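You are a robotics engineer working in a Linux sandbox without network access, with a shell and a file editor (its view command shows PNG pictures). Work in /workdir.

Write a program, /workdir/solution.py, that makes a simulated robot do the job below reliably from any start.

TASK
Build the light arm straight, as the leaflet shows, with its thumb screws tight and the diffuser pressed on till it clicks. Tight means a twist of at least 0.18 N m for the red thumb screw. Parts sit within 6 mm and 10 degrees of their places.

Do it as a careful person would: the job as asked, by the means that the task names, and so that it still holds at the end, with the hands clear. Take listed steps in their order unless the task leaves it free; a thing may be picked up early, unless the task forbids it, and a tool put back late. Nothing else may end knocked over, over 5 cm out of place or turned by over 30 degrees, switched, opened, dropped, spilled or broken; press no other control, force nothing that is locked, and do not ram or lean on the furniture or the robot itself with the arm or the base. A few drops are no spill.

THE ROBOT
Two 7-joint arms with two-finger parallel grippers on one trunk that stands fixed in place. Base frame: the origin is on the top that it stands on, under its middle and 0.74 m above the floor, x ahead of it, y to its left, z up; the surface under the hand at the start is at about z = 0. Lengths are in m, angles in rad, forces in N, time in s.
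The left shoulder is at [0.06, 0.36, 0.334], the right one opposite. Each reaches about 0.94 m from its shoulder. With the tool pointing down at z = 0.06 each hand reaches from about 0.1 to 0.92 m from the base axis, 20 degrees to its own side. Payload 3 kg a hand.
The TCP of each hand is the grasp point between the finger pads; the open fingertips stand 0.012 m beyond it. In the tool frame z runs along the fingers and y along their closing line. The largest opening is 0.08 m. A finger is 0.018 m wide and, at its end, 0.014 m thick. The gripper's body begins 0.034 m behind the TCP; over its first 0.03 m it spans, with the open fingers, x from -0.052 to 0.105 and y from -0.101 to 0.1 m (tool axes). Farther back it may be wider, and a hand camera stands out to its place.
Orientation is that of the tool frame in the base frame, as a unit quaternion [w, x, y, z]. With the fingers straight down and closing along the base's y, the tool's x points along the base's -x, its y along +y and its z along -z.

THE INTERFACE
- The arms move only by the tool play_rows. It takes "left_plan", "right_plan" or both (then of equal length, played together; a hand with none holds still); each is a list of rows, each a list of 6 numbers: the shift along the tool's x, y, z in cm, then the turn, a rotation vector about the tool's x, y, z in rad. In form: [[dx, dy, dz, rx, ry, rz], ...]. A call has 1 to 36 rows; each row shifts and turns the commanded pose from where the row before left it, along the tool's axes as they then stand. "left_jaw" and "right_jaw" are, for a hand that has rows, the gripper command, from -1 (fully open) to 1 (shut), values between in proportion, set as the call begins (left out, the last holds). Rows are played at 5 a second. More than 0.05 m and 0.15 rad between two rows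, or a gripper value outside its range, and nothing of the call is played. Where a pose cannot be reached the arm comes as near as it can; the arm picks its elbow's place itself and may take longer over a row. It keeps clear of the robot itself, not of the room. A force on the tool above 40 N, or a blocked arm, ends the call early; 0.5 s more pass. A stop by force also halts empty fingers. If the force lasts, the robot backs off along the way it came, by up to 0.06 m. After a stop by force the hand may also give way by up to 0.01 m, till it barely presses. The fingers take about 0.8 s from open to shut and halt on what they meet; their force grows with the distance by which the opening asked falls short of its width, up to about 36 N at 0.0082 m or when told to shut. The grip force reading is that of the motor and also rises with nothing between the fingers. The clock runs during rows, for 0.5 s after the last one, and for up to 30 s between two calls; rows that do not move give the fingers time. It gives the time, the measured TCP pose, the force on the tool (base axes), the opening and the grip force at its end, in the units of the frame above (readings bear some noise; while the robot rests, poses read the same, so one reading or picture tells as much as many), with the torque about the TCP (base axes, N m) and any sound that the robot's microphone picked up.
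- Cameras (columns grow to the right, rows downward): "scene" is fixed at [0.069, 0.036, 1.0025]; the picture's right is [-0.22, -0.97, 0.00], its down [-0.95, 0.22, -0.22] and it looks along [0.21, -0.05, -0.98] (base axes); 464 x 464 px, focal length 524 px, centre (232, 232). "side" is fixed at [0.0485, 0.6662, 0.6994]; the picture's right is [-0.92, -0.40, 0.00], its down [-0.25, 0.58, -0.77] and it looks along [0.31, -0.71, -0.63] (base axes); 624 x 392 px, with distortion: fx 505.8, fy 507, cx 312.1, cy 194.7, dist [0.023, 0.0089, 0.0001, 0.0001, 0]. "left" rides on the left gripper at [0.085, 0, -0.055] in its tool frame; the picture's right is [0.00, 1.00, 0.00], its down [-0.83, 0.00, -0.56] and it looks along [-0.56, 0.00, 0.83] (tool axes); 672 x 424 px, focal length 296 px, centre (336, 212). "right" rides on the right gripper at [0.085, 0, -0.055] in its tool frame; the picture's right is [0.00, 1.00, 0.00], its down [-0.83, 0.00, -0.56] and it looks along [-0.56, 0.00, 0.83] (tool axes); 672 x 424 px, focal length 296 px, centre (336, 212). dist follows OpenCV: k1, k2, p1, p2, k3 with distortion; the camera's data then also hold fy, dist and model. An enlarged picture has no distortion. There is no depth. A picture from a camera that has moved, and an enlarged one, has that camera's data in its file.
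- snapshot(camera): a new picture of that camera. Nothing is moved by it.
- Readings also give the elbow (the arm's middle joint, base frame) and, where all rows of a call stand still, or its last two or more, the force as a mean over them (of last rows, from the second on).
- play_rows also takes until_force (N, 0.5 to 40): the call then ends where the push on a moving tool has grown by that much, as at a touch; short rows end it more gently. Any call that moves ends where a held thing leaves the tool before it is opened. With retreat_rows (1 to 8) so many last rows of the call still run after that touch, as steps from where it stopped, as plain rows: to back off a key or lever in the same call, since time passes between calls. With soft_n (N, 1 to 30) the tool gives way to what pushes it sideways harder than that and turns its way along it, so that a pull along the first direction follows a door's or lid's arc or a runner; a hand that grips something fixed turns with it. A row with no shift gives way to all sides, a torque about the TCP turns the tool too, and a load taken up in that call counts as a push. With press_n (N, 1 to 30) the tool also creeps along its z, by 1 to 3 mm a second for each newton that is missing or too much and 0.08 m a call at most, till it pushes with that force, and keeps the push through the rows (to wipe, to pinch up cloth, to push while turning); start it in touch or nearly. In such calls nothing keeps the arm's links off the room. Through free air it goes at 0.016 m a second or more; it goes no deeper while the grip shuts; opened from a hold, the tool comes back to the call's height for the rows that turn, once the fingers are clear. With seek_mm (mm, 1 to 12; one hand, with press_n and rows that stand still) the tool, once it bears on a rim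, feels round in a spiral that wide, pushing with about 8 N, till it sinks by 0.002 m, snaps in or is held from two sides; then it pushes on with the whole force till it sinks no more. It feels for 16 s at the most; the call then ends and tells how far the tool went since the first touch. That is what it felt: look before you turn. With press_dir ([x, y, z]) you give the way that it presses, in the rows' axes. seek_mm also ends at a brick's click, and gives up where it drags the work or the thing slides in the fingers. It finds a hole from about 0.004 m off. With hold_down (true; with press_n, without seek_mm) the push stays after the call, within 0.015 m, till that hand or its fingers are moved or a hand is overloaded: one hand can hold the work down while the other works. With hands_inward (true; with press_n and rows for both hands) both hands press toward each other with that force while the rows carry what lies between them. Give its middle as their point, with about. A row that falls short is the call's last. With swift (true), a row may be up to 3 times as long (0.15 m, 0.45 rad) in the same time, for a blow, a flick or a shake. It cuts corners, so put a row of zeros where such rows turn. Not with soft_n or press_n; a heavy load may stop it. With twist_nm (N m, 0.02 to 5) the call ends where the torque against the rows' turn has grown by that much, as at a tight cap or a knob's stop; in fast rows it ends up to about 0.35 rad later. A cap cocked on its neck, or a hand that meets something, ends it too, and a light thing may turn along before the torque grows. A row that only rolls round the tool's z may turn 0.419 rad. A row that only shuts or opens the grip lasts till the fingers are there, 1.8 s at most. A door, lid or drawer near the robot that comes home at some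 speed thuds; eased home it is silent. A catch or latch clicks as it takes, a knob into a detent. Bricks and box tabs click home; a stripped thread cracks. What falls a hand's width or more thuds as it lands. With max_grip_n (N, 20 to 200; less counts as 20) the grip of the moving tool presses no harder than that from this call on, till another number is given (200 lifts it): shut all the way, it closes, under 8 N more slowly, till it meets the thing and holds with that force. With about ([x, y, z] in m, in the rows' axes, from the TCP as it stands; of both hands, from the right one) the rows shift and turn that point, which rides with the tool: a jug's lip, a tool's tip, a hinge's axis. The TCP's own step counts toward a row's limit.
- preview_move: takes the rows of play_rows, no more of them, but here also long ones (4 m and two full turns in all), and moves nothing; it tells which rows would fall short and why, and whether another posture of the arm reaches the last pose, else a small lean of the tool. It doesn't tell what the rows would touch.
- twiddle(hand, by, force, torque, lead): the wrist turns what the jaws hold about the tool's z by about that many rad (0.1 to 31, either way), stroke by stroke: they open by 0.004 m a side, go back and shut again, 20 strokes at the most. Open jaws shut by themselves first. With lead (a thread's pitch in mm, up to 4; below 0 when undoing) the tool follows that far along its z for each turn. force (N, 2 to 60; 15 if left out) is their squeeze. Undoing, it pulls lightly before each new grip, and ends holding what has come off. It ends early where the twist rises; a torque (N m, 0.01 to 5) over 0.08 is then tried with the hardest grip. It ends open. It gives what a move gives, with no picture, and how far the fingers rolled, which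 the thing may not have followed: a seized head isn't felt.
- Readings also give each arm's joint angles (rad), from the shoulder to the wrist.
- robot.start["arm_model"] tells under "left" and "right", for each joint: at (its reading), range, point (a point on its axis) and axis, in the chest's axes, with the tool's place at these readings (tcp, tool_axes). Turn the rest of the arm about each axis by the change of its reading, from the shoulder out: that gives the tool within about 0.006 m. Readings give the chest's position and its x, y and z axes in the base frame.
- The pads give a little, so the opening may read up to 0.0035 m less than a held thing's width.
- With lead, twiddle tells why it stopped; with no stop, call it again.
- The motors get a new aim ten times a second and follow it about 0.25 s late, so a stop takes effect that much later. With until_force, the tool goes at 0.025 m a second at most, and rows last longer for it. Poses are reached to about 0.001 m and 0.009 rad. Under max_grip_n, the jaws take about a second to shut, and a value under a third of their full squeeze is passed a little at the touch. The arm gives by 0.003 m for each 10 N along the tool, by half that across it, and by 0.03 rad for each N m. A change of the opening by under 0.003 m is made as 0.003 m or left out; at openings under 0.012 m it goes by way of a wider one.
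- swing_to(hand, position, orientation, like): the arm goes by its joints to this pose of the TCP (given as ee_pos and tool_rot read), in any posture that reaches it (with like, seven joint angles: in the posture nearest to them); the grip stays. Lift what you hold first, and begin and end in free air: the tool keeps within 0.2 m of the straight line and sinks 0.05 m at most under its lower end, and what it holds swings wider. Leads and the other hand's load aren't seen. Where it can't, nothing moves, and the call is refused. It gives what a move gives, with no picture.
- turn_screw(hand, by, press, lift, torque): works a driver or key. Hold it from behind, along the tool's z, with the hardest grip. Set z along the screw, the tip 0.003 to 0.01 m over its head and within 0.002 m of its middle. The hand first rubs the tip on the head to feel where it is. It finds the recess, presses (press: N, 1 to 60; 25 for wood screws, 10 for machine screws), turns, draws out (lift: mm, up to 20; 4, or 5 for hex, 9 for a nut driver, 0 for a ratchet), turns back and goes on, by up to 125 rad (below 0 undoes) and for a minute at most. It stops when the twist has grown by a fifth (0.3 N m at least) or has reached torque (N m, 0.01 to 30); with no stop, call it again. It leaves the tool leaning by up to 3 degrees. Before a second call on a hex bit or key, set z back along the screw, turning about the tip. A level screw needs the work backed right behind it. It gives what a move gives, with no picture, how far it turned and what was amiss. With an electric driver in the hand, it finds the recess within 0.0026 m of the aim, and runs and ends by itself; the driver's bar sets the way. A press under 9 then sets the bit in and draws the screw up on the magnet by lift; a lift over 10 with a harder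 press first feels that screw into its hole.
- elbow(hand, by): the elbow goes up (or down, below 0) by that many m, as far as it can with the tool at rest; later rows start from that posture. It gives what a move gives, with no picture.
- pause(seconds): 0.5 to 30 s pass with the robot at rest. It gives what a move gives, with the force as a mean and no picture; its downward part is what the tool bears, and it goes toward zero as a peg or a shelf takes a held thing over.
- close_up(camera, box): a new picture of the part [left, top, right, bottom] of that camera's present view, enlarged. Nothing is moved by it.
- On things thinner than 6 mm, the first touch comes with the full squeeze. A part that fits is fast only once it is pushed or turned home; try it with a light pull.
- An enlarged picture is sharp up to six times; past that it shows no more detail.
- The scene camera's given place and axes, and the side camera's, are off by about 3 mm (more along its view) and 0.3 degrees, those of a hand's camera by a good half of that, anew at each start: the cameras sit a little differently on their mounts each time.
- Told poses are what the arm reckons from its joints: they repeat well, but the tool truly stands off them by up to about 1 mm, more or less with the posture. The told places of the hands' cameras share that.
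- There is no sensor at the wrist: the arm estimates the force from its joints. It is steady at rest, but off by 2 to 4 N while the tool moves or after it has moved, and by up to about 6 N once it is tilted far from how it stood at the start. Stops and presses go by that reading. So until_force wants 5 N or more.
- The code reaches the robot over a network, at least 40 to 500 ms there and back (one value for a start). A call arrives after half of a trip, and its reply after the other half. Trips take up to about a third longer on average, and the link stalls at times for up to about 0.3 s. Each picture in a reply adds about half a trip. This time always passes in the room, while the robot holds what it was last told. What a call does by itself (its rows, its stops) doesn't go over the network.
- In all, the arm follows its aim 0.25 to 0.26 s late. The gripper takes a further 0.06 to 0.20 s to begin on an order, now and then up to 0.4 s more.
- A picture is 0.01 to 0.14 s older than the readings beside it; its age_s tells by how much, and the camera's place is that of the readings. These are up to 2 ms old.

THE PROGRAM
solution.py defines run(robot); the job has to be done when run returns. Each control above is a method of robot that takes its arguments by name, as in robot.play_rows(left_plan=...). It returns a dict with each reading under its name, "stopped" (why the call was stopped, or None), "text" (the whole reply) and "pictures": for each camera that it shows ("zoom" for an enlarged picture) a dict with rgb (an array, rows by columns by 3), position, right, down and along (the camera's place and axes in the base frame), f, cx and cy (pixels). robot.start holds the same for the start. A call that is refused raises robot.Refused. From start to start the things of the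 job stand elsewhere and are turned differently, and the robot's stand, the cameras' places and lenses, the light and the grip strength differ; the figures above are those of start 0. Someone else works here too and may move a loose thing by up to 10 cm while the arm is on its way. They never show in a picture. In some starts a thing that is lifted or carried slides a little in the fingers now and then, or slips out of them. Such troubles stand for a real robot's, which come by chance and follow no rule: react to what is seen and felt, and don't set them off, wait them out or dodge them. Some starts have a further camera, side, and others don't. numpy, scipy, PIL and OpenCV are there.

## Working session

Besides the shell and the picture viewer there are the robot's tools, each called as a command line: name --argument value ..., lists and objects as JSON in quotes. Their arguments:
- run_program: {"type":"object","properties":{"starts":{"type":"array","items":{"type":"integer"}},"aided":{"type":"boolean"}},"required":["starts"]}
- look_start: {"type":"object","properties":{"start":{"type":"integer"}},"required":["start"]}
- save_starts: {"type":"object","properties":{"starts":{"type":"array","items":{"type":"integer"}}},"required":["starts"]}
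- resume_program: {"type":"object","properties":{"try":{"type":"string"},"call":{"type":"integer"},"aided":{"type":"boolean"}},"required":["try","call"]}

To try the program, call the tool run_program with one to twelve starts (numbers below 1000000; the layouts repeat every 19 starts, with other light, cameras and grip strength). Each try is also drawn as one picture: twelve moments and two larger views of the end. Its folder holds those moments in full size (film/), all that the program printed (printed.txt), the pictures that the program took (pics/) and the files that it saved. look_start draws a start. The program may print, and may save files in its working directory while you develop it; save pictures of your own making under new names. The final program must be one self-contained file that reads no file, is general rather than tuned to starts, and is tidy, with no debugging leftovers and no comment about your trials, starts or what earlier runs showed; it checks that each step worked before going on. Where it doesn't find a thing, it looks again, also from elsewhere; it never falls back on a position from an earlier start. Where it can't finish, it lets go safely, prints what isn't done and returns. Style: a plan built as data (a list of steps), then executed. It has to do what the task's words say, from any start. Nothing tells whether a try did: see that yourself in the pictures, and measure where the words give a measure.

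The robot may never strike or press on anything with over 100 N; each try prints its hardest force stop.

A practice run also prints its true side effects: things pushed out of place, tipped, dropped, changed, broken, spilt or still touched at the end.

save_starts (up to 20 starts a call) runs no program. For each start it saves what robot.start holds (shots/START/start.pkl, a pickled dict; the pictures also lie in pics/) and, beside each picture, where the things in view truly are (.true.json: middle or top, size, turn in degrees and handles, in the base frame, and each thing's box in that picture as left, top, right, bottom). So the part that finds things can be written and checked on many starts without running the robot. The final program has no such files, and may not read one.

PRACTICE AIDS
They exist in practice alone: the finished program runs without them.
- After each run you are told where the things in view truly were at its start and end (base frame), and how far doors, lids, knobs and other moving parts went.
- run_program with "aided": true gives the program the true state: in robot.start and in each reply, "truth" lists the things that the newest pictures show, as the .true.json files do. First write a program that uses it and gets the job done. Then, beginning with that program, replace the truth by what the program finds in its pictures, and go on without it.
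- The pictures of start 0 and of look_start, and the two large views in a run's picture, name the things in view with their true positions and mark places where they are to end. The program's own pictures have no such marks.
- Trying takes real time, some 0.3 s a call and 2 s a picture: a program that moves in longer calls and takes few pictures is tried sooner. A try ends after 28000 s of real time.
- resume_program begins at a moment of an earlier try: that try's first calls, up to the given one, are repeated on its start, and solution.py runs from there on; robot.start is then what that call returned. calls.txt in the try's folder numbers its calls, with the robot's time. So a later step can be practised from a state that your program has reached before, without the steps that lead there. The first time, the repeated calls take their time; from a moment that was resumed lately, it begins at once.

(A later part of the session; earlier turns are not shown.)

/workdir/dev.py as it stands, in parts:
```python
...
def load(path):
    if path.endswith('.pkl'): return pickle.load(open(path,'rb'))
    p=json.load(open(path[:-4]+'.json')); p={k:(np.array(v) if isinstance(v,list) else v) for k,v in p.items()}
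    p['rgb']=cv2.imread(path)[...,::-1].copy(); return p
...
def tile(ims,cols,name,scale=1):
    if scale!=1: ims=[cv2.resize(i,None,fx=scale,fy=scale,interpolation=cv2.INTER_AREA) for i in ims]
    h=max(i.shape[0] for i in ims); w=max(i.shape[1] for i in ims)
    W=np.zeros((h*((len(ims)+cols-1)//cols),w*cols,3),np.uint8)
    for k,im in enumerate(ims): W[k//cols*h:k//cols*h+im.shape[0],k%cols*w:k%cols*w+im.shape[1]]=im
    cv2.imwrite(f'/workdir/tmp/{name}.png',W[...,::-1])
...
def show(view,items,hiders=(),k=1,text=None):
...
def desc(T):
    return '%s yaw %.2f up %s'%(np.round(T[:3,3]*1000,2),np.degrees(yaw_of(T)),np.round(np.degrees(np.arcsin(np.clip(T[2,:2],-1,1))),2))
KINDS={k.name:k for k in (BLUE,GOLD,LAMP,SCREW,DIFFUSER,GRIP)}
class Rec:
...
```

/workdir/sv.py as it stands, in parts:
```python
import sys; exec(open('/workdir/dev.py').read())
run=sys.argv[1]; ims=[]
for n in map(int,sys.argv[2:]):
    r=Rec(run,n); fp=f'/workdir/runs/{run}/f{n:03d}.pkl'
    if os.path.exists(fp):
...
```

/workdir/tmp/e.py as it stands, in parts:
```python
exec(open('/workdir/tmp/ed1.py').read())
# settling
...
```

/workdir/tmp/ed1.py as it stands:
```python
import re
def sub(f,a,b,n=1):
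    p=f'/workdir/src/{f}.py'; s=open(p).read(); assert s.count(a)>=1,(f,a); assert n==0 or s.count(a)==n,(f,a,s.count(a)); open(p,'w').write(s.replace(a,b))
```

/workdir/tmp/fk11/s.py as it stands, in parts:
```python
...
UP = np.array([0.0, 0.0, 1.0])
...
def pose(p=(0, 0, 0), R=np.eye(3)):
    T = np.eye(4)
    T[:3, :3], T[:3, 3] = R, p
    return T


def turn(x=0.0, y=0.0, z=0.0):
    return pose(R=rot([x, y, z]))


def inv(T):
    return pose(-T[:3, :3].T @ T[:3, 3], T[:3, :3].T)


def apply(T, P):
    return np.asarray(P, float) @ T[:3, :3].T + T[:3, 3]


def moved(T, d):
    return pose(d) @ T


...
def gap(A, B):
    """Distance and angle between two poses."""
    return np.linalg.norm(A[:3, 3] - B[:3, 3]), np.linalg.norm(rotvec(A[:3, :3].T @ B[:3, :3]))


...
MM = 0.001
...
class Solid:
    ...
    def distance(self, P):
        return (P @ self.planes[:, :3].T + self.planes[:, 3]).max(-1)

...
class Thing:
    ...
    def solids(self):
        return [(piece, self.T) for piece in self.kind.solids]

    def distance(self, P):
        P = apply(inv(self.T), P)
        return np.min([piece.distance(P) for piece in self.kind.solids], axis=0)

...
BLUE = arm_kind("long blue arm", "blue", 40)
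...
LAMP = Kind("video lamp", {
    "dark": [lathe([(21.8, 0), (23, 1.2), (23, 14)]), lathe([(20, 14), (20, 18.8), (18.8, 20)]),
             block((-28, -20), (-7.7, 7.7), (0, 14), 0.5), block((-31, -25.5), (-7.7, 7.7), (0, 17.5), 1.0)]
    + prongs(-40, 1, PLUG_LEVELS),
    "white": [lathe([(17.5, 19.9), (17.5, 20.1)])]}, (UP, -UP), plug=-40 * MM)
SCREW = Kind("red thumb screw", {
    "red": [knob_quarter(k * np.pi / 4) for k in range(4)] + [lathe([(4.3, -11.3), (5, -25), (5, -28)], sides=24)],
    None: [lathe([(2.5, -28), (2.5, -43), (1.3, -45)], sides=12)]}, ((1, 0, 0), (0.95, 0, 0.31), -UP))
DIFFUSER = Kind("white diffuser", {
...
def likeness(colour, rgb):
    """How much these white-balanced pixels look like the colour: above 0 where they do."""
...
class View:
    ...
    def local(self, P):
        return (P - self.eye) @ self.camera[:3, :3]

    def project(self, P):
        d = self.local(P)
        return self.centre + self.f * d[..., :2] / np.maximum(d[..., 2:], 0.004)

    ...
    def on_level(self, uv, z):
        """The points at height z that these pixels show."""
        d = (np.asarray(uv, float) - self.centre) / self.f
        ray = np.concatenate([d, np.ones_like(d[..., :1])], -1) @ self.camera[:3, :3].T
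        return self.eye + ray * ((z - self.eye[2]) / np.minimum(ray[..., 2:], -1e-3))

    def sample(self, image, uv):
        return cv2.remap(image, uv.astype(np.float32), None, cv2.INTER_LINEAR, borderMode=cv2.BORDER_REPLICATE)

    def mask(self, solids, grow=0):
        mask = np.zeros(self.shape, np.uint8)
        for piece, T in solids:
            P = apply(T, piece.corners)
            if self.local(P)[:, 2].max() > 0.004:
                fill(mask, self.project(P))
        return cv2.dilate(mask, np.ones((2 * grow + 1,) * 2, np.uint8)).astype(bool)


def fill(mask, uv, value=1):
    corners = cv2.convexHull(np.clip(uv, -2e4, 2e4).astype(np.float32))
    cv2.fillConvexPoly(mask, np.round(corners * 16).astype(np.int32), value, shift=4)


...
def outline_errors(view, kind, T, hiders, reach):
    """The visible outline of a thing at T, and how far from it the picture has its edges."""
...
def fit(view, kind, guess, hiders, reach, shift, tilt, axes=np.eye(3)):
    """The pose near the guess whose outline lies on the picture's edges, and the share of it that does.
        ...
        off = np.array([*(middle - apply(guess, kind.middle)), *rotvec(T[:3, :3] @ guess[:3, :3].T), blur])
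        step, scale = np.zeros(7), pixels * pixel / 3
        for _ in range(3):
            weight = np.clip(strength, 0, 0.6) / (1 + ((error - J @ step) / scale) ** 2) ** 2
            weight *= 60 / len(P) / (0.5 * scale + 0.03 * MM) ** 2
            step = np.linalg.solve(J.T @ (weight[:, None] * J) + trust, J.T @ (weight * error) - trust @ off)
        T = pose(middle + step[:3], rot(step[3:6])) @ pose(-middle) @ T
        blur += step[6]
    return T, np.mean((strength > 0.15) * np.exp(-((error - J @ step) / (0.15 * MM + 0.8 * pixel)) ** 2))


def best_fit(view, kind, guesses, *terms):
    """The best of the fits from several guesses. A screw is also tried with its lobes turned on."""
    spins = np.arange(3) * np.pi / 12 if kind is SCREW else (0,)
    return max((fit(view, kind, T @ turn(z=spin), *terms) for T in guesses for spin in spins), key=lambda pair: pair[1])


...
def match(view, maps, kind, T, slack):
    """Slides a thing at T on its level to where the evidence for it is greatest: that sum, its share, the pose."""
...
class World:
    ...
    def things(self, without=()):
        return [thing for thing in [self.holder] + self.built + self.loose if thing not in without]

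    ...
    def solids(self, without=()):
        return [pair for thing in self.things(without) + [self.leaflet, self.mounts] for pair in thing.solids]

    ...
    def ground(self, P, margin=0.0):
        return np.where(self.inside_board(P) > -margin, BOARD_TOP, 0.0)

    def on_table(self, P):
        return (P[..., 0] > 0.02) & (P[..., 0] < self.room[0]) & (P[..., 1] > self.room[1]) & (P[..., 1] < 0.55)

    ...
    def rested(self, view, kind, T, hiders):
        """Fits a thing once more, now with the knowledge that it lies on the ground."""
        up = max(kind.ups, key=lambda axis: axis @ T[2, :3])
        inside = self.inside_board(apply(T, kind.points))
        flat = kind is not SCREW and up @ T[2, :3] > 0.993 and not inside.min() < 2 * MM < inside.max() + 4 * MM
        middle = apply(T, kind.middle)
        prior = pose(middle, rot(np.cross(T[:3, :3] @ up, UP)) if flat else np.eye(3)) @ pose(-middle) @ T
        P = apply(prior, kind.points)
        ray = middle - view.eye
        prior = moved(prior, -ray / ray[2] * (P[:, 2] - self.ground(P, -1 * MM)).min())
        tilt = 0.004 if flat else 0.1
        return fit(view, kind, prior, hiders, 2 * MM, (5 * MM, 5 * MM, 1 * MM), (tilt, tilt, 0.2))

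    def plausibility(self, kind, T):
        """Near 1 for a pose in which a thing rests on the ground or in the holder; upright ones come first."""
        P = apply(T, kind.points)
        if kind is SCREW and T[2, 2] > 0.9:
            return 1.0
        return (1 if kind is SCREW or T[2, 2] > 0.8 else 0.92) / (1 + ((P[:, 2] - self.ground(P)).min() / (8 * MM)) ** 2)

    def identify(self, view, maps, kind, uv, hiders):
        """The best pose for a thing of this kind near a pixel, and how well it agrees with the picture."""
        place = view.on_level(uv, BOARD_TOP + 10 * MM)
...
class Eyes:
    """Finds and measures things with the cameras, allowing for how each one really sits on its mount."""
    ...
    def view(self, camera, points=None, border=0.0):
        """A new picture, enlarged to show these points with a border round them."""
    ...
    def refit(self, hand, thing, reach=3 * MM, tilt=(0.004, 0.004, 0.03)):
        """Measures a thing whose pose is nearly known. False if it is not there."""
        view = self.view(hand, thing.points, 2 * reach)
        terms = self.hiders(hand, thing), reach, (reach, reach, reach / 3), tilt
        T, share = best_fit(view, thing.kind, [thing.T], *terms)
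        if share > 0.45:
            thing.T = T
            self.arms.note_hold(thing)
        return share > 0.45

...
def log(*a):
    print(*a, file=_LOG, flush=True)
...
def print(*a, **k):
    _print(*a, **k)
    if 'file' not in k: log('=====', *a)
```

View /workdir/tmp/sv.png

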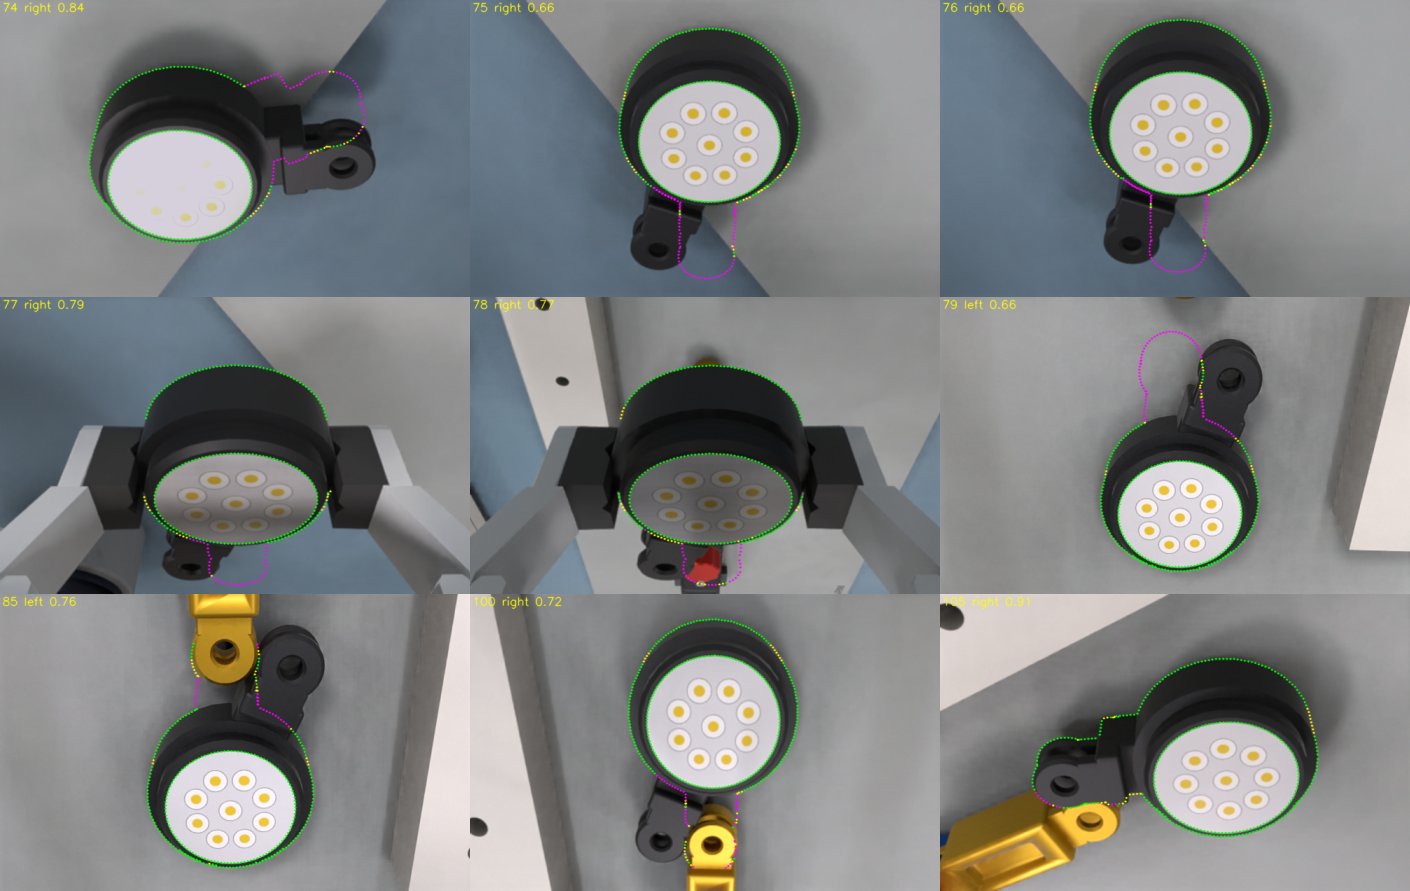

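```bash
cd /workdir && for r in 0 1 8 15; do echo "--- $r"; cat runs/014_start$r/printed.txt | cut -c1-170; done; grep -n "share 0\.[0-6]" runs/014_start*/log.txt | grep -v lamp | cut -c1-170
```

```text
--- 0
Done: find the board and the hand grip
Done: slide the long blue arm into the grip
Trying to stand the first thumb screw in its joint: the left arm finds no way there
Done: stand the first thumb screw in its joint
Trying to tighten the first thumb screw: the long blue arm is not in its place
Trying to tighten the first thumb screw: the long blue arm is not in its place
Done: tighten the first thumb screw
Done: slide the short gold arm into the blue one
Done: stand the second thumb screw in its joint
Done: tighten the second thumb screw
Done: slide the lamp into the gold arm
Trying to stand the third thumb screw in its joint: the video lamp has shifted in its joint
Done: slide the lamp into the gold arm
Trying to stand the third thumb screw in its joint: the red thumb screw does not go into the joint
Trying to stand the third thumb screw in its joint: the red thumb screw does not go into the joint
Trying to stand the third thumb screw in its joint: the red thumb screw does not go into the joint
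Trying to stand the third thumb screw in its joint: the video lamp has shifted in its joint
Done: slide the lamp into the gold arm
Done: stand the third thumb screw in its joint
Done: tighten the third thumb screw
Done: set the diffuser on the lamp
Done: press the diffuser on till it clicks
--- 1
Done: find the board and the hand grip
Done: slide the long blue arm into the grip
Trying to stand the first thumb screw in its joint: the right hand did not get hold of the red thumb screw
Trying to stand the first thumb screw in its joint: the red thumb screw is no longer where it was
Trying to stand the first thumb screw in its joint: the red thumb screw is no longer where it was
Trying to stand the first thumb screw in its joint: the red thumb screw is no longer where it was
Done: stand the first thumb screw in its joint
Done: tighten the first thumb screw
Done: slide the short gold arm into the blue one
Done: stand the second thumb screw in its joint
Trying to tighten the second thumb screw: the short gold arm is not in its place
Trying to tighten the second thumb screw: the short gold arm is not in its place
Done: tighten the second thumb screw
Done: slide the lamp into the gold arm
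Done: stand the third thumb screw in its joint
Done: tighten the third thumb screw
Done: set the diffuser on the lamp
Done: press the diffuser on till it clicks
--- 8
Done: find the board and the hand grip
Done: slide the long blue arm into the grip
Done: stand the first thumb screw in its joint
Done: tighten the first thumb screw
Done: slide the short gold arm into the blue one
Trying to stand the second thumb screw in its joint: the red thumb screw is no longer where it was
Trying to stand the second thumb screw in its joint: the red thumb screw is no longer where it was
Trying to stand the second thumb screw in its joint: the red thumb screw is no longer where it was
Trying to stand the second thumb screw in its joint: the red thumb screw is no longer where it was
Trying to stand the second thumb screw in its joint: the red thumb screw is no longer where it was
Trying to stand the second thumb screw in its joint: the red thumb screw is no longer where it was
Not done: stand the second thumb screw in its joint
Not done: tighten the second thumb screw
Not done: slide the lamp into the gold arm
Not done: stand the third thumb screw in its joint
Not done: tighten the third thumb screw
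Not done: set the diffuser on the lamp
Not done: press the diffuser on till it clicks
--- 15
Done: find the board and the hand grip
Trying to slide the long blue arm into the grip: the right arm finds no way there
Trying to slide the long blue arm into the grip: the right arm finds no way there
Trying to slide the long blue arm into the grip: the right arm finds no way there
Trying to slide the long blue arm into the grip: the right arm finds no way there
Trying to slide the long blue arm into the grip: something lies where the red thumb screw should go
Trying to slide the long blue arm into the grip: the left arm finds no way there
Not done: slide the long blue arm into the grip
Not done: stand the first thumb screw in its joint
Not done: tighten the first thumb screw
Not done: slide the short gold arm into the blue one
Not done: stand the second thumb screw in its joint
Not done: tighten the second thumb screw
Not done: slide the lamp into the gold arm
Not done: stand the third thumb screw in its joint
Not done: tighten the third thumb screw
Not done: set the diffuser on the lamp
Not done: press the diffuser on till it clicks
runs/014_start0/log.txt:180:REFIT True long blue arm share 0.59 (1) [366.32  53.23   8.38] yaw -89.85 up [-0.005 -0.     1.   ] moved [0.1  0.48 0.25] 0.1deg [0.1s cpu]
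runs/014_start0/log.txt:197:REFIT False long blue arm share 0.39 (1) [366.32  53.23   8.38] yaw -89.85 up [-0.005 -0.     1.   ] moved [ 0.66  0.09 -0.05] 0.7deg [0.1s cp
runs/014_start0/log.txt:212:REFIT False long blue arm share 0.34 (1) [366.32  53.23   8.38] yaw -89.85 up [-0.005 -0.     1.   ] moved [1.23 1.29 0.05] 1.2deg [0.1s cpu]
runs/014_start0/log.txt:219:REFIT False long blue arm share 0.36 (1) [366.32  53.23   8.38] yaw -89.85 up [-0.005 -0.     1.   ] moved [1.13 1.19 0.05] 0.9deg [0.1s cpu]
runs/014_start0/log.txt:414:REFIT True short gold arm share 0.65 (1) [363.97 -10.43   7.34] yaw -90.61 up [-0.003  0.002  1.   ] moved [-0.23 -0.31 -0.16] 0.1deg [0.1s cp
runs/014_start0/log.txt:516:REFIT True short gold arm share 0.69 (1) [365.91 -13.06   7.59] yaw -91.08 up [-0.006  0.003  1.   ] moved [ 0.1  -0.32  0.16] 0.2deg [0.1s cp
runs/014_start0/log.txt:822:REFIT True short gold arm share 0.62 (1) [365.38 -12.43   6.81] yaw -91.35 up [-0.007 -0.     1.   ] moved [-0.45  0.7  -1.19] 0.2deg [0.1s cp
runs/014_start0/log.txt:1101:REFIT True short gold arm share 0.56 (1) [365.58 -13.59   8.24] yaw -90.93 up [-0.008 -0.004  1.   ] moved [ 0.31 -0.7   0.05] 0.0deg [0.1s c
runs/014_start1/log.txt:594:REFIT False short gold arm share 0.30 (1) [365.49 -10.48   9.96] yaw -90.86 up [-0.003 -0.001  1.   ] moved [-0.44  0.07  0.15] 2.2deg [0.1s c
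runs/014_start1/log.txt:601:REFIT False short gold arm share 0.30 (1) [365.49 -10.48   9.96] yaw -90.86 up [-0.003 -0.001  1.   ] moved [-0.47  0.07  0.16] 2.1deg [0.1s c
```

```bash
cd /workdir && cat > t6.py <<'E'
import sys; exec(open('/workdir/dev.py').read())
run=sys.argv[1]; ims=[]
for n in map(int,sys.argv[2:]):
    r=Rec(run,n); w=r.world; v=r.view
    f=pickle.load(open(f'/workdir/runs/{run}/f{n:03d}.pkl','rb')); K=KINDS[f['kind']]
    c=v.on_level(np.array(v.shape[::-1])/2,0.018)
    thing=min([t for t in w.loose if t.kind is K],key=lambda t:np.linalg.norm(t.middle-c))
    hiders=w.solids([thing])+r.arms.solids(r.name)
    maps=w.maps(v,hiders)
    print(n,'prior',desc(thing.T))
    t0=time.time()
    sc,T=w.identify(v,maps,K,v.project(thing.middle),hiders,*([thing.T] if os.environ.get('P') else []))
    print('  ',sc,desc(T),time.time()-t0, 'plaus',w.plausibility(K,T), match(v,maps,K,T,0)[:2])
    ims.append(show(v,[(K,T)],hiders,text='%d %.2f'%(n,sc)))
    m=np.max([maps[c] for c in K.layers if c],axis=0)
    ims.append(np.repeat(((m+1)*127).astype(np.uint8)[...,None],3,2))
tile(ims,4,'sv',0.55)
E
python3 t6.py 014_start1 29 30 33 34 41 42
```

```text
29 prior [477.96  34.2   12.88] yaw -92.30 up [ 62.64 -27.36]
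   1.2427749571075417e-19 [433.08  33.67  20.45] yaw 103.24 up [ 74.53 -15.46] 0.323681116104126 plaus 0.9999687494951834 (np.float64(6.315935476036054e-21), np.float32(1.0405165e-17))
30 prior [477.96  34.2   12.88] yaw -92.30 up [ 62.64 -27.36]
   0.5300264062502978 [475.86  34.64  13.31] yaw 88.26 up [78.97 11.03] 0.27394533157348633 plaus 0.5685272393548423 (np.float64(0.0004283167114257812), np.float32(0.6549185))
33 prior [477.95  34.3   12.82] yaw -91.78 up [ 62.92 -27.08]
   0.0 [430.02  17.43  20.51] yaw 119.92 up [ 59.99 -30.01] 0.17993378639221191 plaus 0.9999999999990135 (np.float64(0.0), np.float32(0.0))
34 prior [477.95  34.3   12.82] yaw -91.78 up [ 62.92 -27.08]
   0.5716914767850717 [476.12  34.51  13.87] yaw 87.68 up [78.97 11.03] 0.27813005447387695 plaus 0.6109713097689458 (np.float64(0.0004303341979980469), np.float32(0.6549988))
41 prior [477.92  34.28  12.81] yaw -91.68 up [ 62.98 -27.02]
   0.0 [455.72   8.9   20.95] yaw 0.00 up [90.  0.] 0.18820643424987793 plaus 1.0 (np.float64(0.0), np.float32(0.0))
42 prior [477.92  34.28  12.81] yaw -91.68 up [ 62.98 -27.02]
   0.7013646526675613 [476.25  34.27  14.11] yaw -91.45 up [ 55.97 -34.03] 0.2744476795196533 plaus 0.7595322628756107 (np.float64(0.00043335235595703123), np.float32(0.6605981))
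```

View /workdir/tmp/sv.png

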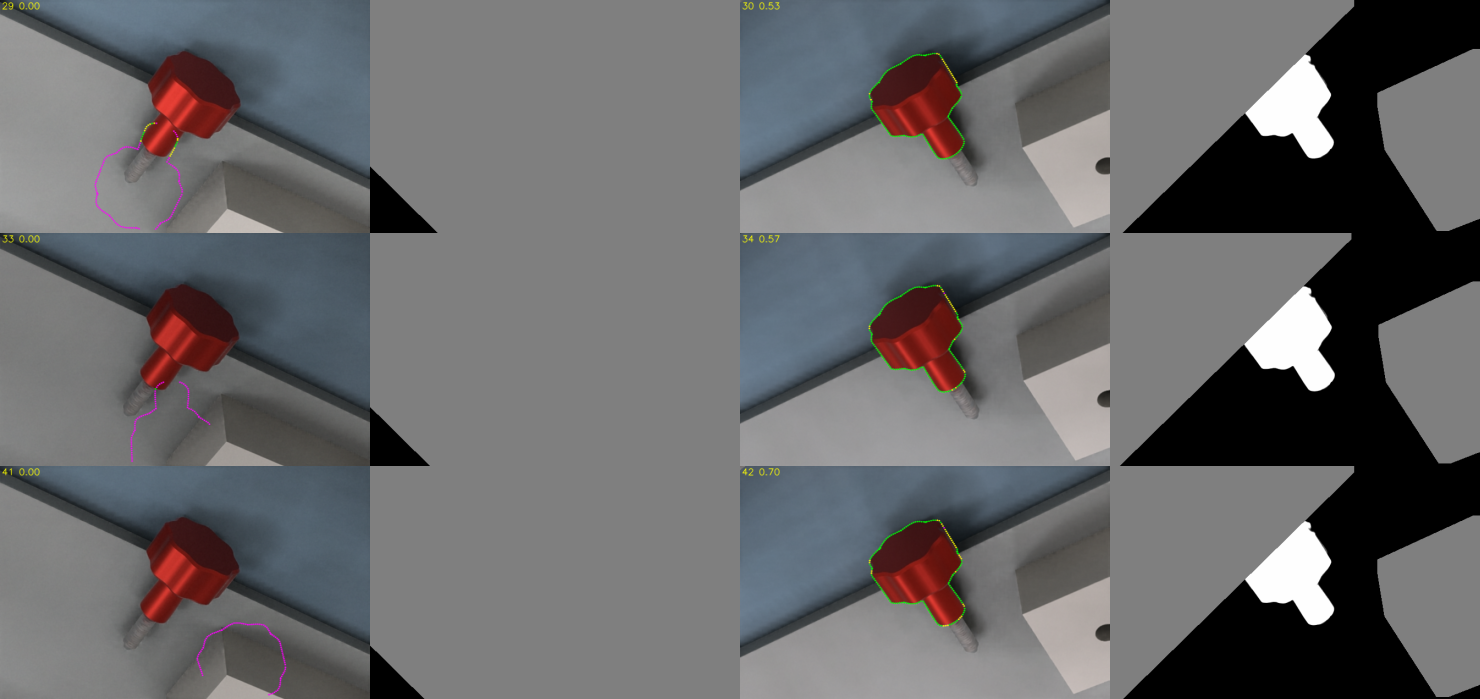

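```bash
cd /workdir && cp -r src tmp/src_014 && cat > tmp/ed2.py <<'E'
exec(open('/workdir/tmp/ed1.py').read())
sub('vision','''        for piece, T in solids:
            P = apply(T, piece.corners)
            if self.local(P)[:, 2].max() > 0.004:
                fill(mask, self.project(P))
''','''        for piece, T in solids:
            if len(P := self.in_front(apply(T, piece.corners))):
                fill(mask, self.project(P))
''')
sub('vision','''    def mask(self, solids, grow=0):''','''    def in_front(self, P):
        """What is left of a convex piece with these corners when it is cut off just before the lens."""
        depth = self.local(P)[:, 2] - 0.015
        a, b = depth > 0, depth <= 0
        cuts = P[a, None] + (depth[a, None] / (depth[a, None] - depth[b]))[..., None] * (P[b] - P[a, None])
        return np.vstack([P[a], cuts.reshape(-1, 3)])

    def mask(self, solids, grow=0):''')
sub('vision','np.clip(uv, -2e4, 2e4)','np.clip(uv, -2e5, 2e5)')
sub('vision','''    """The best of the fits from several guesses. A screw is also tried with its lobes turned on."""
    spins = np.arange(3) * np.pi / 12 if kind is SCREW else (0,)
''','''    """The best of the fits from several guesses. The round things are also tried with their lobes or prongs turned."""
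    spins = {SCREW: (0, 0.26, -0.26), LAMP: (0, 0.17, -0.17, 0.36, -0.36)}.get(kind, (0,))
''')
sub('world','''    def on_table(self, P):''','''    def altitude(self, P):
        """How high a thing with these points floats above the ground. At the board's edge, either level will do."""
        return np.clip(0, *((P[:, 2] - self.ground(P, margin)).min() for margin in (2.5 * MM, -2.5 * MM)))

    def on_table(self, P):''')
sub('world','''        P = apply(prior, kind.points)
        ray = middle - view.eye
        prior = moved(prior, -ray / ray[2] * (P[:, 2] - self.ground(P, -1 * MM)).min())
''','''        ray = middle - view.eye
        prior = moved(prior, -ray / ray[2] * self.altitude(apply(prior, kind.points)))
''')
sub('world','''        if kind is SCREW and T[2, 2] > 0.9:
            return 1.0
        return (1 if kind is SCREW or T[2, 2] > 0.8 else 0.92) / (1 + ((P[:, 2] - self.ground(P)).min() / (8 * MM)) ** 2)
''','''        if kind is SCREW and T[2, 2] > 0.9:
            if self.holder.distance(P).min() < -5 * MM:
                return 1.0
        usual = (T[2, 2] > 0.8) != (kind is SCREW)
        return (1 if usual else 0.92) / (1 + (self.altitude(P) / (8 * MM)) ** 2)
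''')
sub('world','''        if kind is SCREW and T[2, 2] > 0.9:
            if self.holder.distance(P).min() < -5 * MM:
                return 1.0
''','''        if kind is SCREW and T[2, 2] > 0.9 and self.holder.distance(P).min() < -5 * MM:
            return 1.0
''')
sub('world','"""Near 1 for a pose in which a thing rests on the ground or in the holder; upright ones come first."""','"""Near 1 for a pose in which a thing rests on the ground or in the holder; the usual ways up come first."""')
sub('shapes','((1, 0, 0), (0.95, 0, 0.31), -UP))','((1, 0, 0), (0.95, 0, 0.31), -UP, UP))')
E
python3 tmp/ed2.py && python3 t6.py 014_start1 29 30 33 41 && cat > t7.py <<'E'
# re-run all recorded refits
import sys,re; exec(open('/workdir/dev.py').read())
for run in sys.argv[1:]:
    L=open(f'/workdir/runs/{run}/log.txt').read().split('\n'); n=0; ch=[]
    for l in L:
        m=re.match(r'  view (\d+)',l)
        if m: n=int(m[1])
        if not l.startswith('REFIT'): continue
        r=Rec(run,n); f=pickle.load(open(f'/workdir/runs/{run}/f{n:03d}.pkl','rb')); K=KINDS[f['kind']]
        if 'guess' not in f: continue
        own=min([t for t in r.world.things() if t.kind is K],key=lambda t:gap(t.T,f['guess'])[0])
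        e=Eyes(None,r.arms,r.world); e.view=lambda *a,**k:r.view
        reach,_,tilt=f['terms'][:3]
        sh={}
        _b=best_fit
        def best_fit(*a):
            x=_b(*a); sh['s']=max(sh.get('s',0),x[1]); return x
        ok=e.refit(r.name,own,reach,tilt); best_fit=_b
        d=gap(own.T,f['T'])
        ch.append(sh['s']-f['share'])
        if sh['s']<0.72 or d[0]>0.0006 or (d[1]>0.01 and K is not SCREW): print(run,n,K.name,ok,'%.2f -> %.2f'%(f['share'],sh['s']),'%.1fmm %.1fdeg'%(d[0]*1e3,np.degrees(d[1])),desc(own.T))
    print(run,'mean change',np.mean(ch),len(ch))
E
OMP_NUM_THREADS=1 python3 t7.py 014_start0 014_start1
```

```text
29 prior [477.96  34.2   12.88] yaw -92.30 up [ 62.64 -27.36]
   0.9641643456984701 [479.03  35.12  13.33] yaw -91.65 up [ 56.73 -33.27] 0.4670577049255371 plaus 0.9982672795262314 (np.float64(0.0005084961242675781), np.float32(0.7727905))
30 prior [477.96  34.2   12.88] yaw -92.30 up [ 62.64 -27.36]
   0.9421965558269173 [475.39  34.96  12.5 ] yaw -91.91 up [ 56.11 -33.89] 0.30403661727905273 plaus 0.9971243859454437 (np.float64(0.0005245358276367187), np.float32(0.8008181))
33 prior [477.95  34.3   12.82] yaw -91.78 up [ 62.92 -27.08]
   0.960349796924165 [479.05  35.03  13.33] yaw -91.60 up [ 56.86 -33.14] 0.4131045341491699 plaus 0.9980775491560798 (np.float64(0.0005056734619140624), np.float32(0.7638572))
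41 prior [477.92  34.28  12.81] yaw -91.68 up [ 62.98 -27.02]
   0.9616073935997068 [478.87  34.93  13.4 ] yaw -91.46 up [ 56.9 -33.1] 0.39930248260498047 plaus 0.9967568258873312 (np.float64(0.0005044319763183593), np.float32(0.7596867))
014_start0 29 long blue arm True 0.59 -> 0.59 0.0mm 0.0deg [366.32  53.23   8.38] yaw -89.85 up [-0.27 -0.02]
014_start0 33 long blue arm False 0.39 -> 0.39 0.7mm 0.7deg [366.32  53.23   8.38] yaw -89.85 up [-0.27 -0.02]
014_start0 34 long blue arm False 0.34 -> 0.34 1.8mm 1.2deg [366.32  53.23   8.38] yaw -89.85 up [-0.27 -0.02]
014_start0 35 long blue arm False 0.36 -> 0.36 1.6mm 0.9deg [366.32  53.23   8.38] yaw -89.85 up [-0.27 -0.02]
014_start0 64 long blue arm True 0.71 -> 0.71 0.0mm 0.0deg [365.06  55.35   7.36] yaw -91.21 up [-0.3  -0.05]
014_start0 67 short gold arm True 0.65 -> 0.65 0.0mm 0.0deg [363.97 -10.43   7.34] yaw -90.61 up [-0.19  0.14]
014_start0 75 video lamp True 0.66 -> 0.84 0.7mm 20.1deg [245.14 132.89   7.59] yaw 35.61 up [-0.07  0.06]
014_start0 76 video lamp True 0.66 -> 0.84 0.7mm 19.1deg [245.4  132.92   7.41] yaw 35.61 up [-0.04  0.04]
014_start0 79 video lamp True 0.66 -> 0.86 0.3mm 21.6deg [ 366.74 -103.61    8.35] yaw -106.18 up [-0.04 -0.03]
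014_start0 81 video lamp True 0.63 -> 0.86 0.6mm 22.7deg [ 367.5  -102.94    8.94] yaw -105.67 up [-0.09 -0.05]
014_start0 82 short gold arm True 0.69 -> 0.69 0.0mm 0.0deg [365.91 -13.06   7.59] yaw -91.08 up [-0.32  0.18]
014_start0 83 video lamp True 0.75 -> 0.89 0.4mm 23.3deg [365.8  -79.11   8.89] yaw -112.32 up [-0.27  0.02]
014_start0 84 video lamp True 0.73 -> 0.86 0.4mm 23.2deg [365.77 -78.75   9.18] yaw -112.75 up [-0.33 -0.03]
014_start0 85 video lamp True 0.76 -> 0.87 0.1mm 22.9deg [365.5  -78.77   8.43] yaw -113.06 up [-0.4  -0.06]
014_start0 100 video lamp True 0.72 -> 0.78 0.5mm 22.3deg [363.46 -76.86   7.45] yaw -113.48 up [-0.28 -0.01]
014_start0 106 video lamp False 0.15 -> 0.23 1.4mm 3.5deg [362.27 -76.75   7.82] yaw -113.87 up [-0.    0.03]
014_start0 108 video lamp True 0.72 -> 0.87 0.2mm 7.4deg [365.69 -79.01   8.36] yaw -113.14 up [-0.42  0.01]
014_start0 111 video lamp True 0.69 -> 0.89 0.1mm 7.6deg [ 365.65 -102.12    8.56] yaw -96.88 up [-0.24 -0.01]
014_start0 113 video lamp True 0.70 -> 0.88 0.5mm 7.5deg [ 366.95 -101.93    9.04] yaw -96.40 up [-0.01 -0.06]
014_start0 115 video lamp True 0.80 -> 0.89 0.2mm 7.6deg [365.4  -78.49   8.87] yaw -96.97 up [-0.26 -0.03]
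014_start0 116 video lamp True 0.78 -> 0.89 0.2mm 7.5deg [365.34 -79.23   8.95] yaw -96.98 up [-0.32  0.03]
014_start0 117 video lamp True 0.78 -> 0.89 0.1mm 6.9deg [365.09 -79.38   8.34] yaw -97.60 up [-0.38 -0.01]
014_start0 128 video lamp True 0.79 -> 0.86 0.2mm 7.5deg [365.14 -79.25   8.81] yaw -97.64 up [-0.35  0.03]
014_start0 129 short gold arm True 0.62 -> 0.62 0.0mm 0.0deg [365.38 -12.43   6.81] yaw -91.35 up [-0.4  -0.02]
014_start0 132 video lamp True 0.76 -> 0.85 0.1mm 7.3deg [365.12 -79.4    8.41] yaw -97.64 up [-0.5   0.09]
014_start0 135 video lamp True 0.78 -> 0.86 0.1mm 8.1deg [365.53 -79.53   8.37] yaw -97.67 up [-0.61  0.12]
014_start0 138 video lamp True 0.77 -> 0.86 0.1mm 8.2deg [365.42 -79.61   8.22] yaw -97.66 up [-0.69  0.12]
014_start0 141 video lamp True 0.78 -> 0.85 0.2mm 7.9deg [365.56 -79.21   8.64] yaw -97.56 up [-0.57  0.  ]
014_start0 145 video lamp True 0.81 -> 0.88 0.1mm 7.9deg [365.36 -79.42   8.27] yaw -97.65 up [-0.64 -0.1 ]
014_start0 148 video lamp True 0.81 -> 0.88 0.1mm 7.8deg [365.35 -79.64   8.38] yaw -97.62 up [-0.71 -0.16]
014_start0 151 video lamp True 0.82 -> 0.87 0.1mm 7.9deg [365.38 -79.49   8.24] yaw -97.62 up [-0.72 -0.19]
014_start0 154 video lamp True 0.71 -> 0.86 0.2mm 7.3deg [365.13 -79.46   8.72] yaw -96.53 up [-0.57 -0.28]
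014_start0 158 video lamp True 0.73 -> 0.86 0.1mm 7.6deg [365.33 -79.2    8.97] yaw -96.39 up [-0.35 -0.32]
014_start0 161 video lamp True 0.72 -> 0.85 0.1mm 7.8deg [365.04 -79.61   9.03] yaw -96.48 up [-0.24 -0.37]
014_start0 164 video lamp True 0.72 -> 0.85 0.1mm 9.9deg [365.15 -79.44   8.89] yaw -98.39 up [-0.19 -0.4 ]
014_start0 167 video lamp True 0.75 -> 0.87 0.3mm 9.9deg [365.99 -80.12   9.  ] yaw -99.00 up [-0.2  -0.41]
014_start0 176 short gold arm True 0.56 -> 0.56 0.0mm 0.0deg [365.58 -13.59   8.24] yaw -90.93 up [-0.45 -0.2 ]
014_start0 202 video lamp True 0.85 -> 0.88 0.0mm 11.4deg [365.03 -80.65   8.38] yaw -79.77 up [-0.25  0.2 ]
014_start0 mean change 0.03626635212967285 94
014_start1 90 short gold arm False 0.30 -> 0.30 0.5mm 2.2deg [365.49 -10.48   9.96] yaw -90.86 up [-0.18 -0.06]
014_start1 91 short gold arm False 0.30 -> 0.30 0.5mm 2.1deg [365.49 -10.48   9.96] yaw -90.86 up [-0.18 -0.06]
014_start1 mean change -7.689313728482919e-05 59
```

```bash
cd /workdir && cat > tmp/ed3.py <<'E'
exec(open('/workdir/tmp/ed1.py').read())
sub('vision','''    return T, np.mean((strength > 0.15) * np.exp(-((error - J @ step) / (0.15 * MM + 0.8 * pixel)) ** 2))
''','''    agreement = (strength > 0.15) * np.exp(-((error - J @ step) / (0.15 * MM + 0.8 * pixel)) ** 2)
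    lamp_prongs = (kind is LAMP) & (apply(inv(T), P)[:, 0] < -25 * MM)
    return T, np.average(agreement, weights=1 + 2 * lamp_prongs)
''')
sub('vision','''    return max((fit(view, kind, T @ turn(z=spin), *terms) for T in guesses for spin in spins), key=lambda pair: pair[1])
''','''    fits = [(*fit(view, kind, T @ turn(z=spin), *terms), spin) for T in guesses for spin in spins]
    return max(fits, key=lambda found: found[1] - 0.05 * (kind is LAMP and found[2] != 0))[:2]
''')
sub('eyes','''        T, share = best_fit(view, thing.kind, [thing.T], *terms)
        if share > 0.45:''','''        T, share = best_fit(view, thing.kind, [thing.T], *terms)
        if share < 0.78:
            beside = [moved(thing.T, reach * np.array([np.cos(a), np.sin(a), 0])) for a in np.arange(6) * np.pi / 3]
            T, share = max((T, share + 0.05), best_fit(view, thing.kind, beside, *terms), key=lambda pair: pair[1])
        if share > 0.45:''')
E
python3 tmp/ed3.py; OMP_NUM_THREADS=1 python3 t7.py 014_start0 014_start1 014_start8 | awk '$0 !~ /lamp/ || $8<0.8 || $2>195'; C=3 S=0.7 python3 sv.py 014_start0 29 33 34 64 67 82 129 176 100
```

```text
014_start0 29 long blue arm True 0.59 -> 0.59 0.0mm 0.0deg [366.32  53.23   8.38] yaw -89.85 up [-0.27 -0.02]
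014_start0 33 long blue arm True 0.39 -> 0.48 1.4mm 1.8deg [368.32  53.21   8.23] yaw -87.32 up [-0.25  0.04]
014_start0 34 long blue arm True 0.34 -> 0.55 3.5mm 0.4deg [364.24  55.47   7.56] yaw -90.59 up [-0.28 -0.05]
014_start0 35 long blue arm True 0.36 -> 0.58 3.5mm 0.1deg [364.2   55.49   7.67] yaw -90.58 up [-0.29 -0.06]
014_start0 67 short gold arm True 0.65 -> 0.65 0.0mm 0.0deg [363.97 -10.43   7.34] yaw -90.61 up [-0.19  0.14]
014_start0 100 video lamp True 0.72 -> 0.73 0.5mm 22.3deg [363.46 -76.86   7.45] yaw -113.48 up [-0.28 -0.01]
014_start0 129 short gold arm True 0.62 -> 0.74 1.7mm 0.4deg [365.28 -14.16   6.63] yaw -90.99 up [-0.4  -0.01]
014_start0 176 short gold arm True 0.56 -> 0.56 0.0mm 0.0deg [365.58 -13.59   8.24] yaw -90.93 up [-0.45 -0.2 ]
014_start0 202 video lamp True 0.85 -> 0.88 0.0mm 11.4deg [365.03 -80.65   8.38] yaw -79.77 up [-0.25  0.2 ]
014_start0 mean change 0.042081800778725656 94
014_start1 22 red thumb screw True 0.78 -> 0.88 3.6mm 15.9deg [400.18 -28.99  22.5 ] yaw -41.76 up [ 77.54 -11.8 ]
014_start1 90 short gold arm True 0.30 -> 0.79 2.6mm 3.0deg [362.55 -10.7    9.3 ] yaw -90.07 up [-0.21 -0.15]
014_start1 91 short gold arm True 0.30 -> 0.79 2.6mm 2.9deg [362.55 -10.71   9.31] yaw -90.06 up [-0.21 -0.15]
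014_start1 mean change 0.014684933669042239 59
014_start8 mean change 4.4100292068190055e-05 26
```

View /workdir/tmp/sv.png

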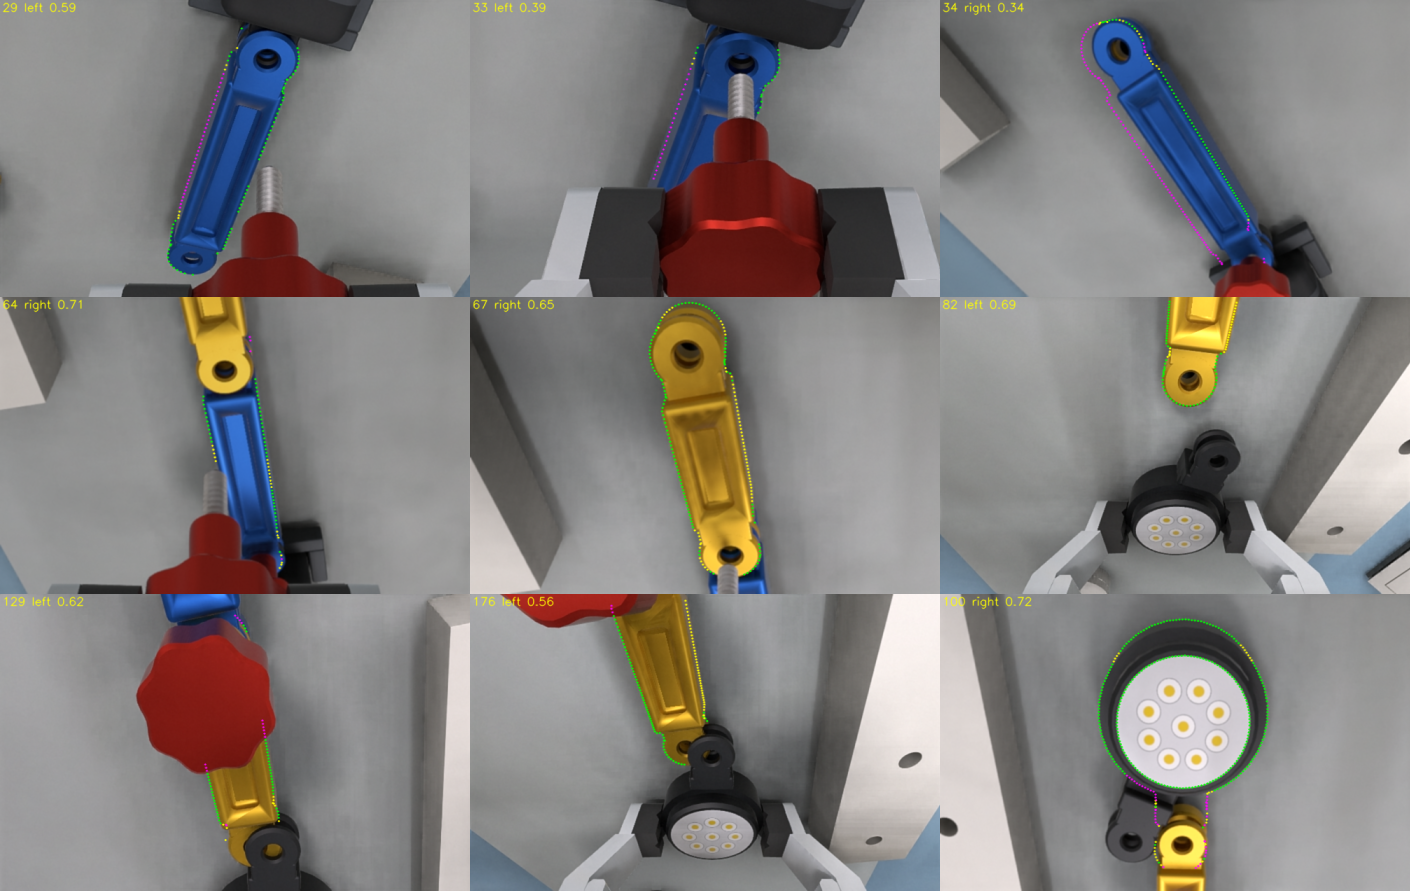

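```bash
cd /workdir && cat > tmp/p1.py <<'E'
exec(open('/workdir/dev.py').read())
for run,n in (('014_start0',29),('014_start0',34)):
    r=Rec(run,n); f=pickle.load(open(f'/workdir/runs/{run}/f{n:03d}.pkl','rb')); v=r.view
    T=f['T'] if n==29 else pose([.36424,.05547,.00756])@turn(z=np.radians(-90.59))
    P,nn,off,st=outline_errors(v,BLUE,T,[],3)
    bad=np.where(st<0.15)[0]; print(len(bad),len(P),v.grey)
    for i in bad[len(bad)//3::len(bad)//3][:2]:
        uv=v.project(P[i])+np.arange(-14,15,2)[:,None]*nn[i]
        rgb=v.sample(v.rgb,uv[None])[0]; print(np.round(rgb.T*100).astype(int)); print(np.round(likeness('blue',rgb),2))
    im=cv2.resize(np.clip(v.rgb**0.6*160,0,255).astype(np.uint8),None,fx=1,fy=1)
    cv2.imwrite(f'/workdir/tmp/b{n}.png',im[...,::-1])
tile([cv2.imread(f'/workdir/tmp/b{n}.png')[...,::-1] for n in (29,34)],2,'sv')
E
python3 tmp/p1.py
```

```text
52 158 [135. 139. 134.]
[[16 14 14 22 49 52 52 52 55 55 55 56 57 58 59]
 [41 35 35 36 55 56 56 55 55 55 56 56 57 58 59]
 [81 70 66 62 69 65 65 63 58 54 54 55 56 57 58]]
[ 0.68  0.64  0.58  0.21 -0.35 -0.44 -0.44 -0.48 -0.59 -0.67 -0.67 -0.68 -0.67 -0.67 -0.67]
[[14 12 15 29 49 52 52 53 56 57 57 57 58 59 59]
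 [35 33 34 41 55 56 56 56 57 57 57 56 58 59 59]
 [71 67 64 65 69 67 66 65 61 56 55 55 57 58 58]]
[ 0.65  0.72  0.52  0.04 -0.34 -0.43 -0.43 -0.46 -0.58 -0.66 -0.67 -0.68 -0.67 -0.67 -0.67]
69 200 [156. 160. 153.]
[[20 35 38 38 39 40 40 45 53 56 57 58 59 60 63]
 [36 44 45 46 46 47 47 49 54 55 56 58 59 60 63]
 [64 65 63 64 64 65 64 60 56 55 56 57 58 59 63]]
[ 0.33 -0.11 -0.2  -0.21 -0.22 -0.22 -0.24 -0.39 -0.6  -0.66 -0.67 -0.67 -0.66 -0.67 -0.66]
[[20 30 41 42 43 43 44 48 55 58 60 61 62 64 66]
 [44 44 49 50 51 51 51 53 56 58 60 61 62 63 66]
 [84 72 70 68 69 69 68 64 58 57 59 60 61 62 65]]
[ 0.56  0.1  -0.19 -0.22 -0.23 -0.23 -0.26 -0.4  -0.6  -0.66 -0.67 -0.67 -0.67 -0.67 -0.67]
```

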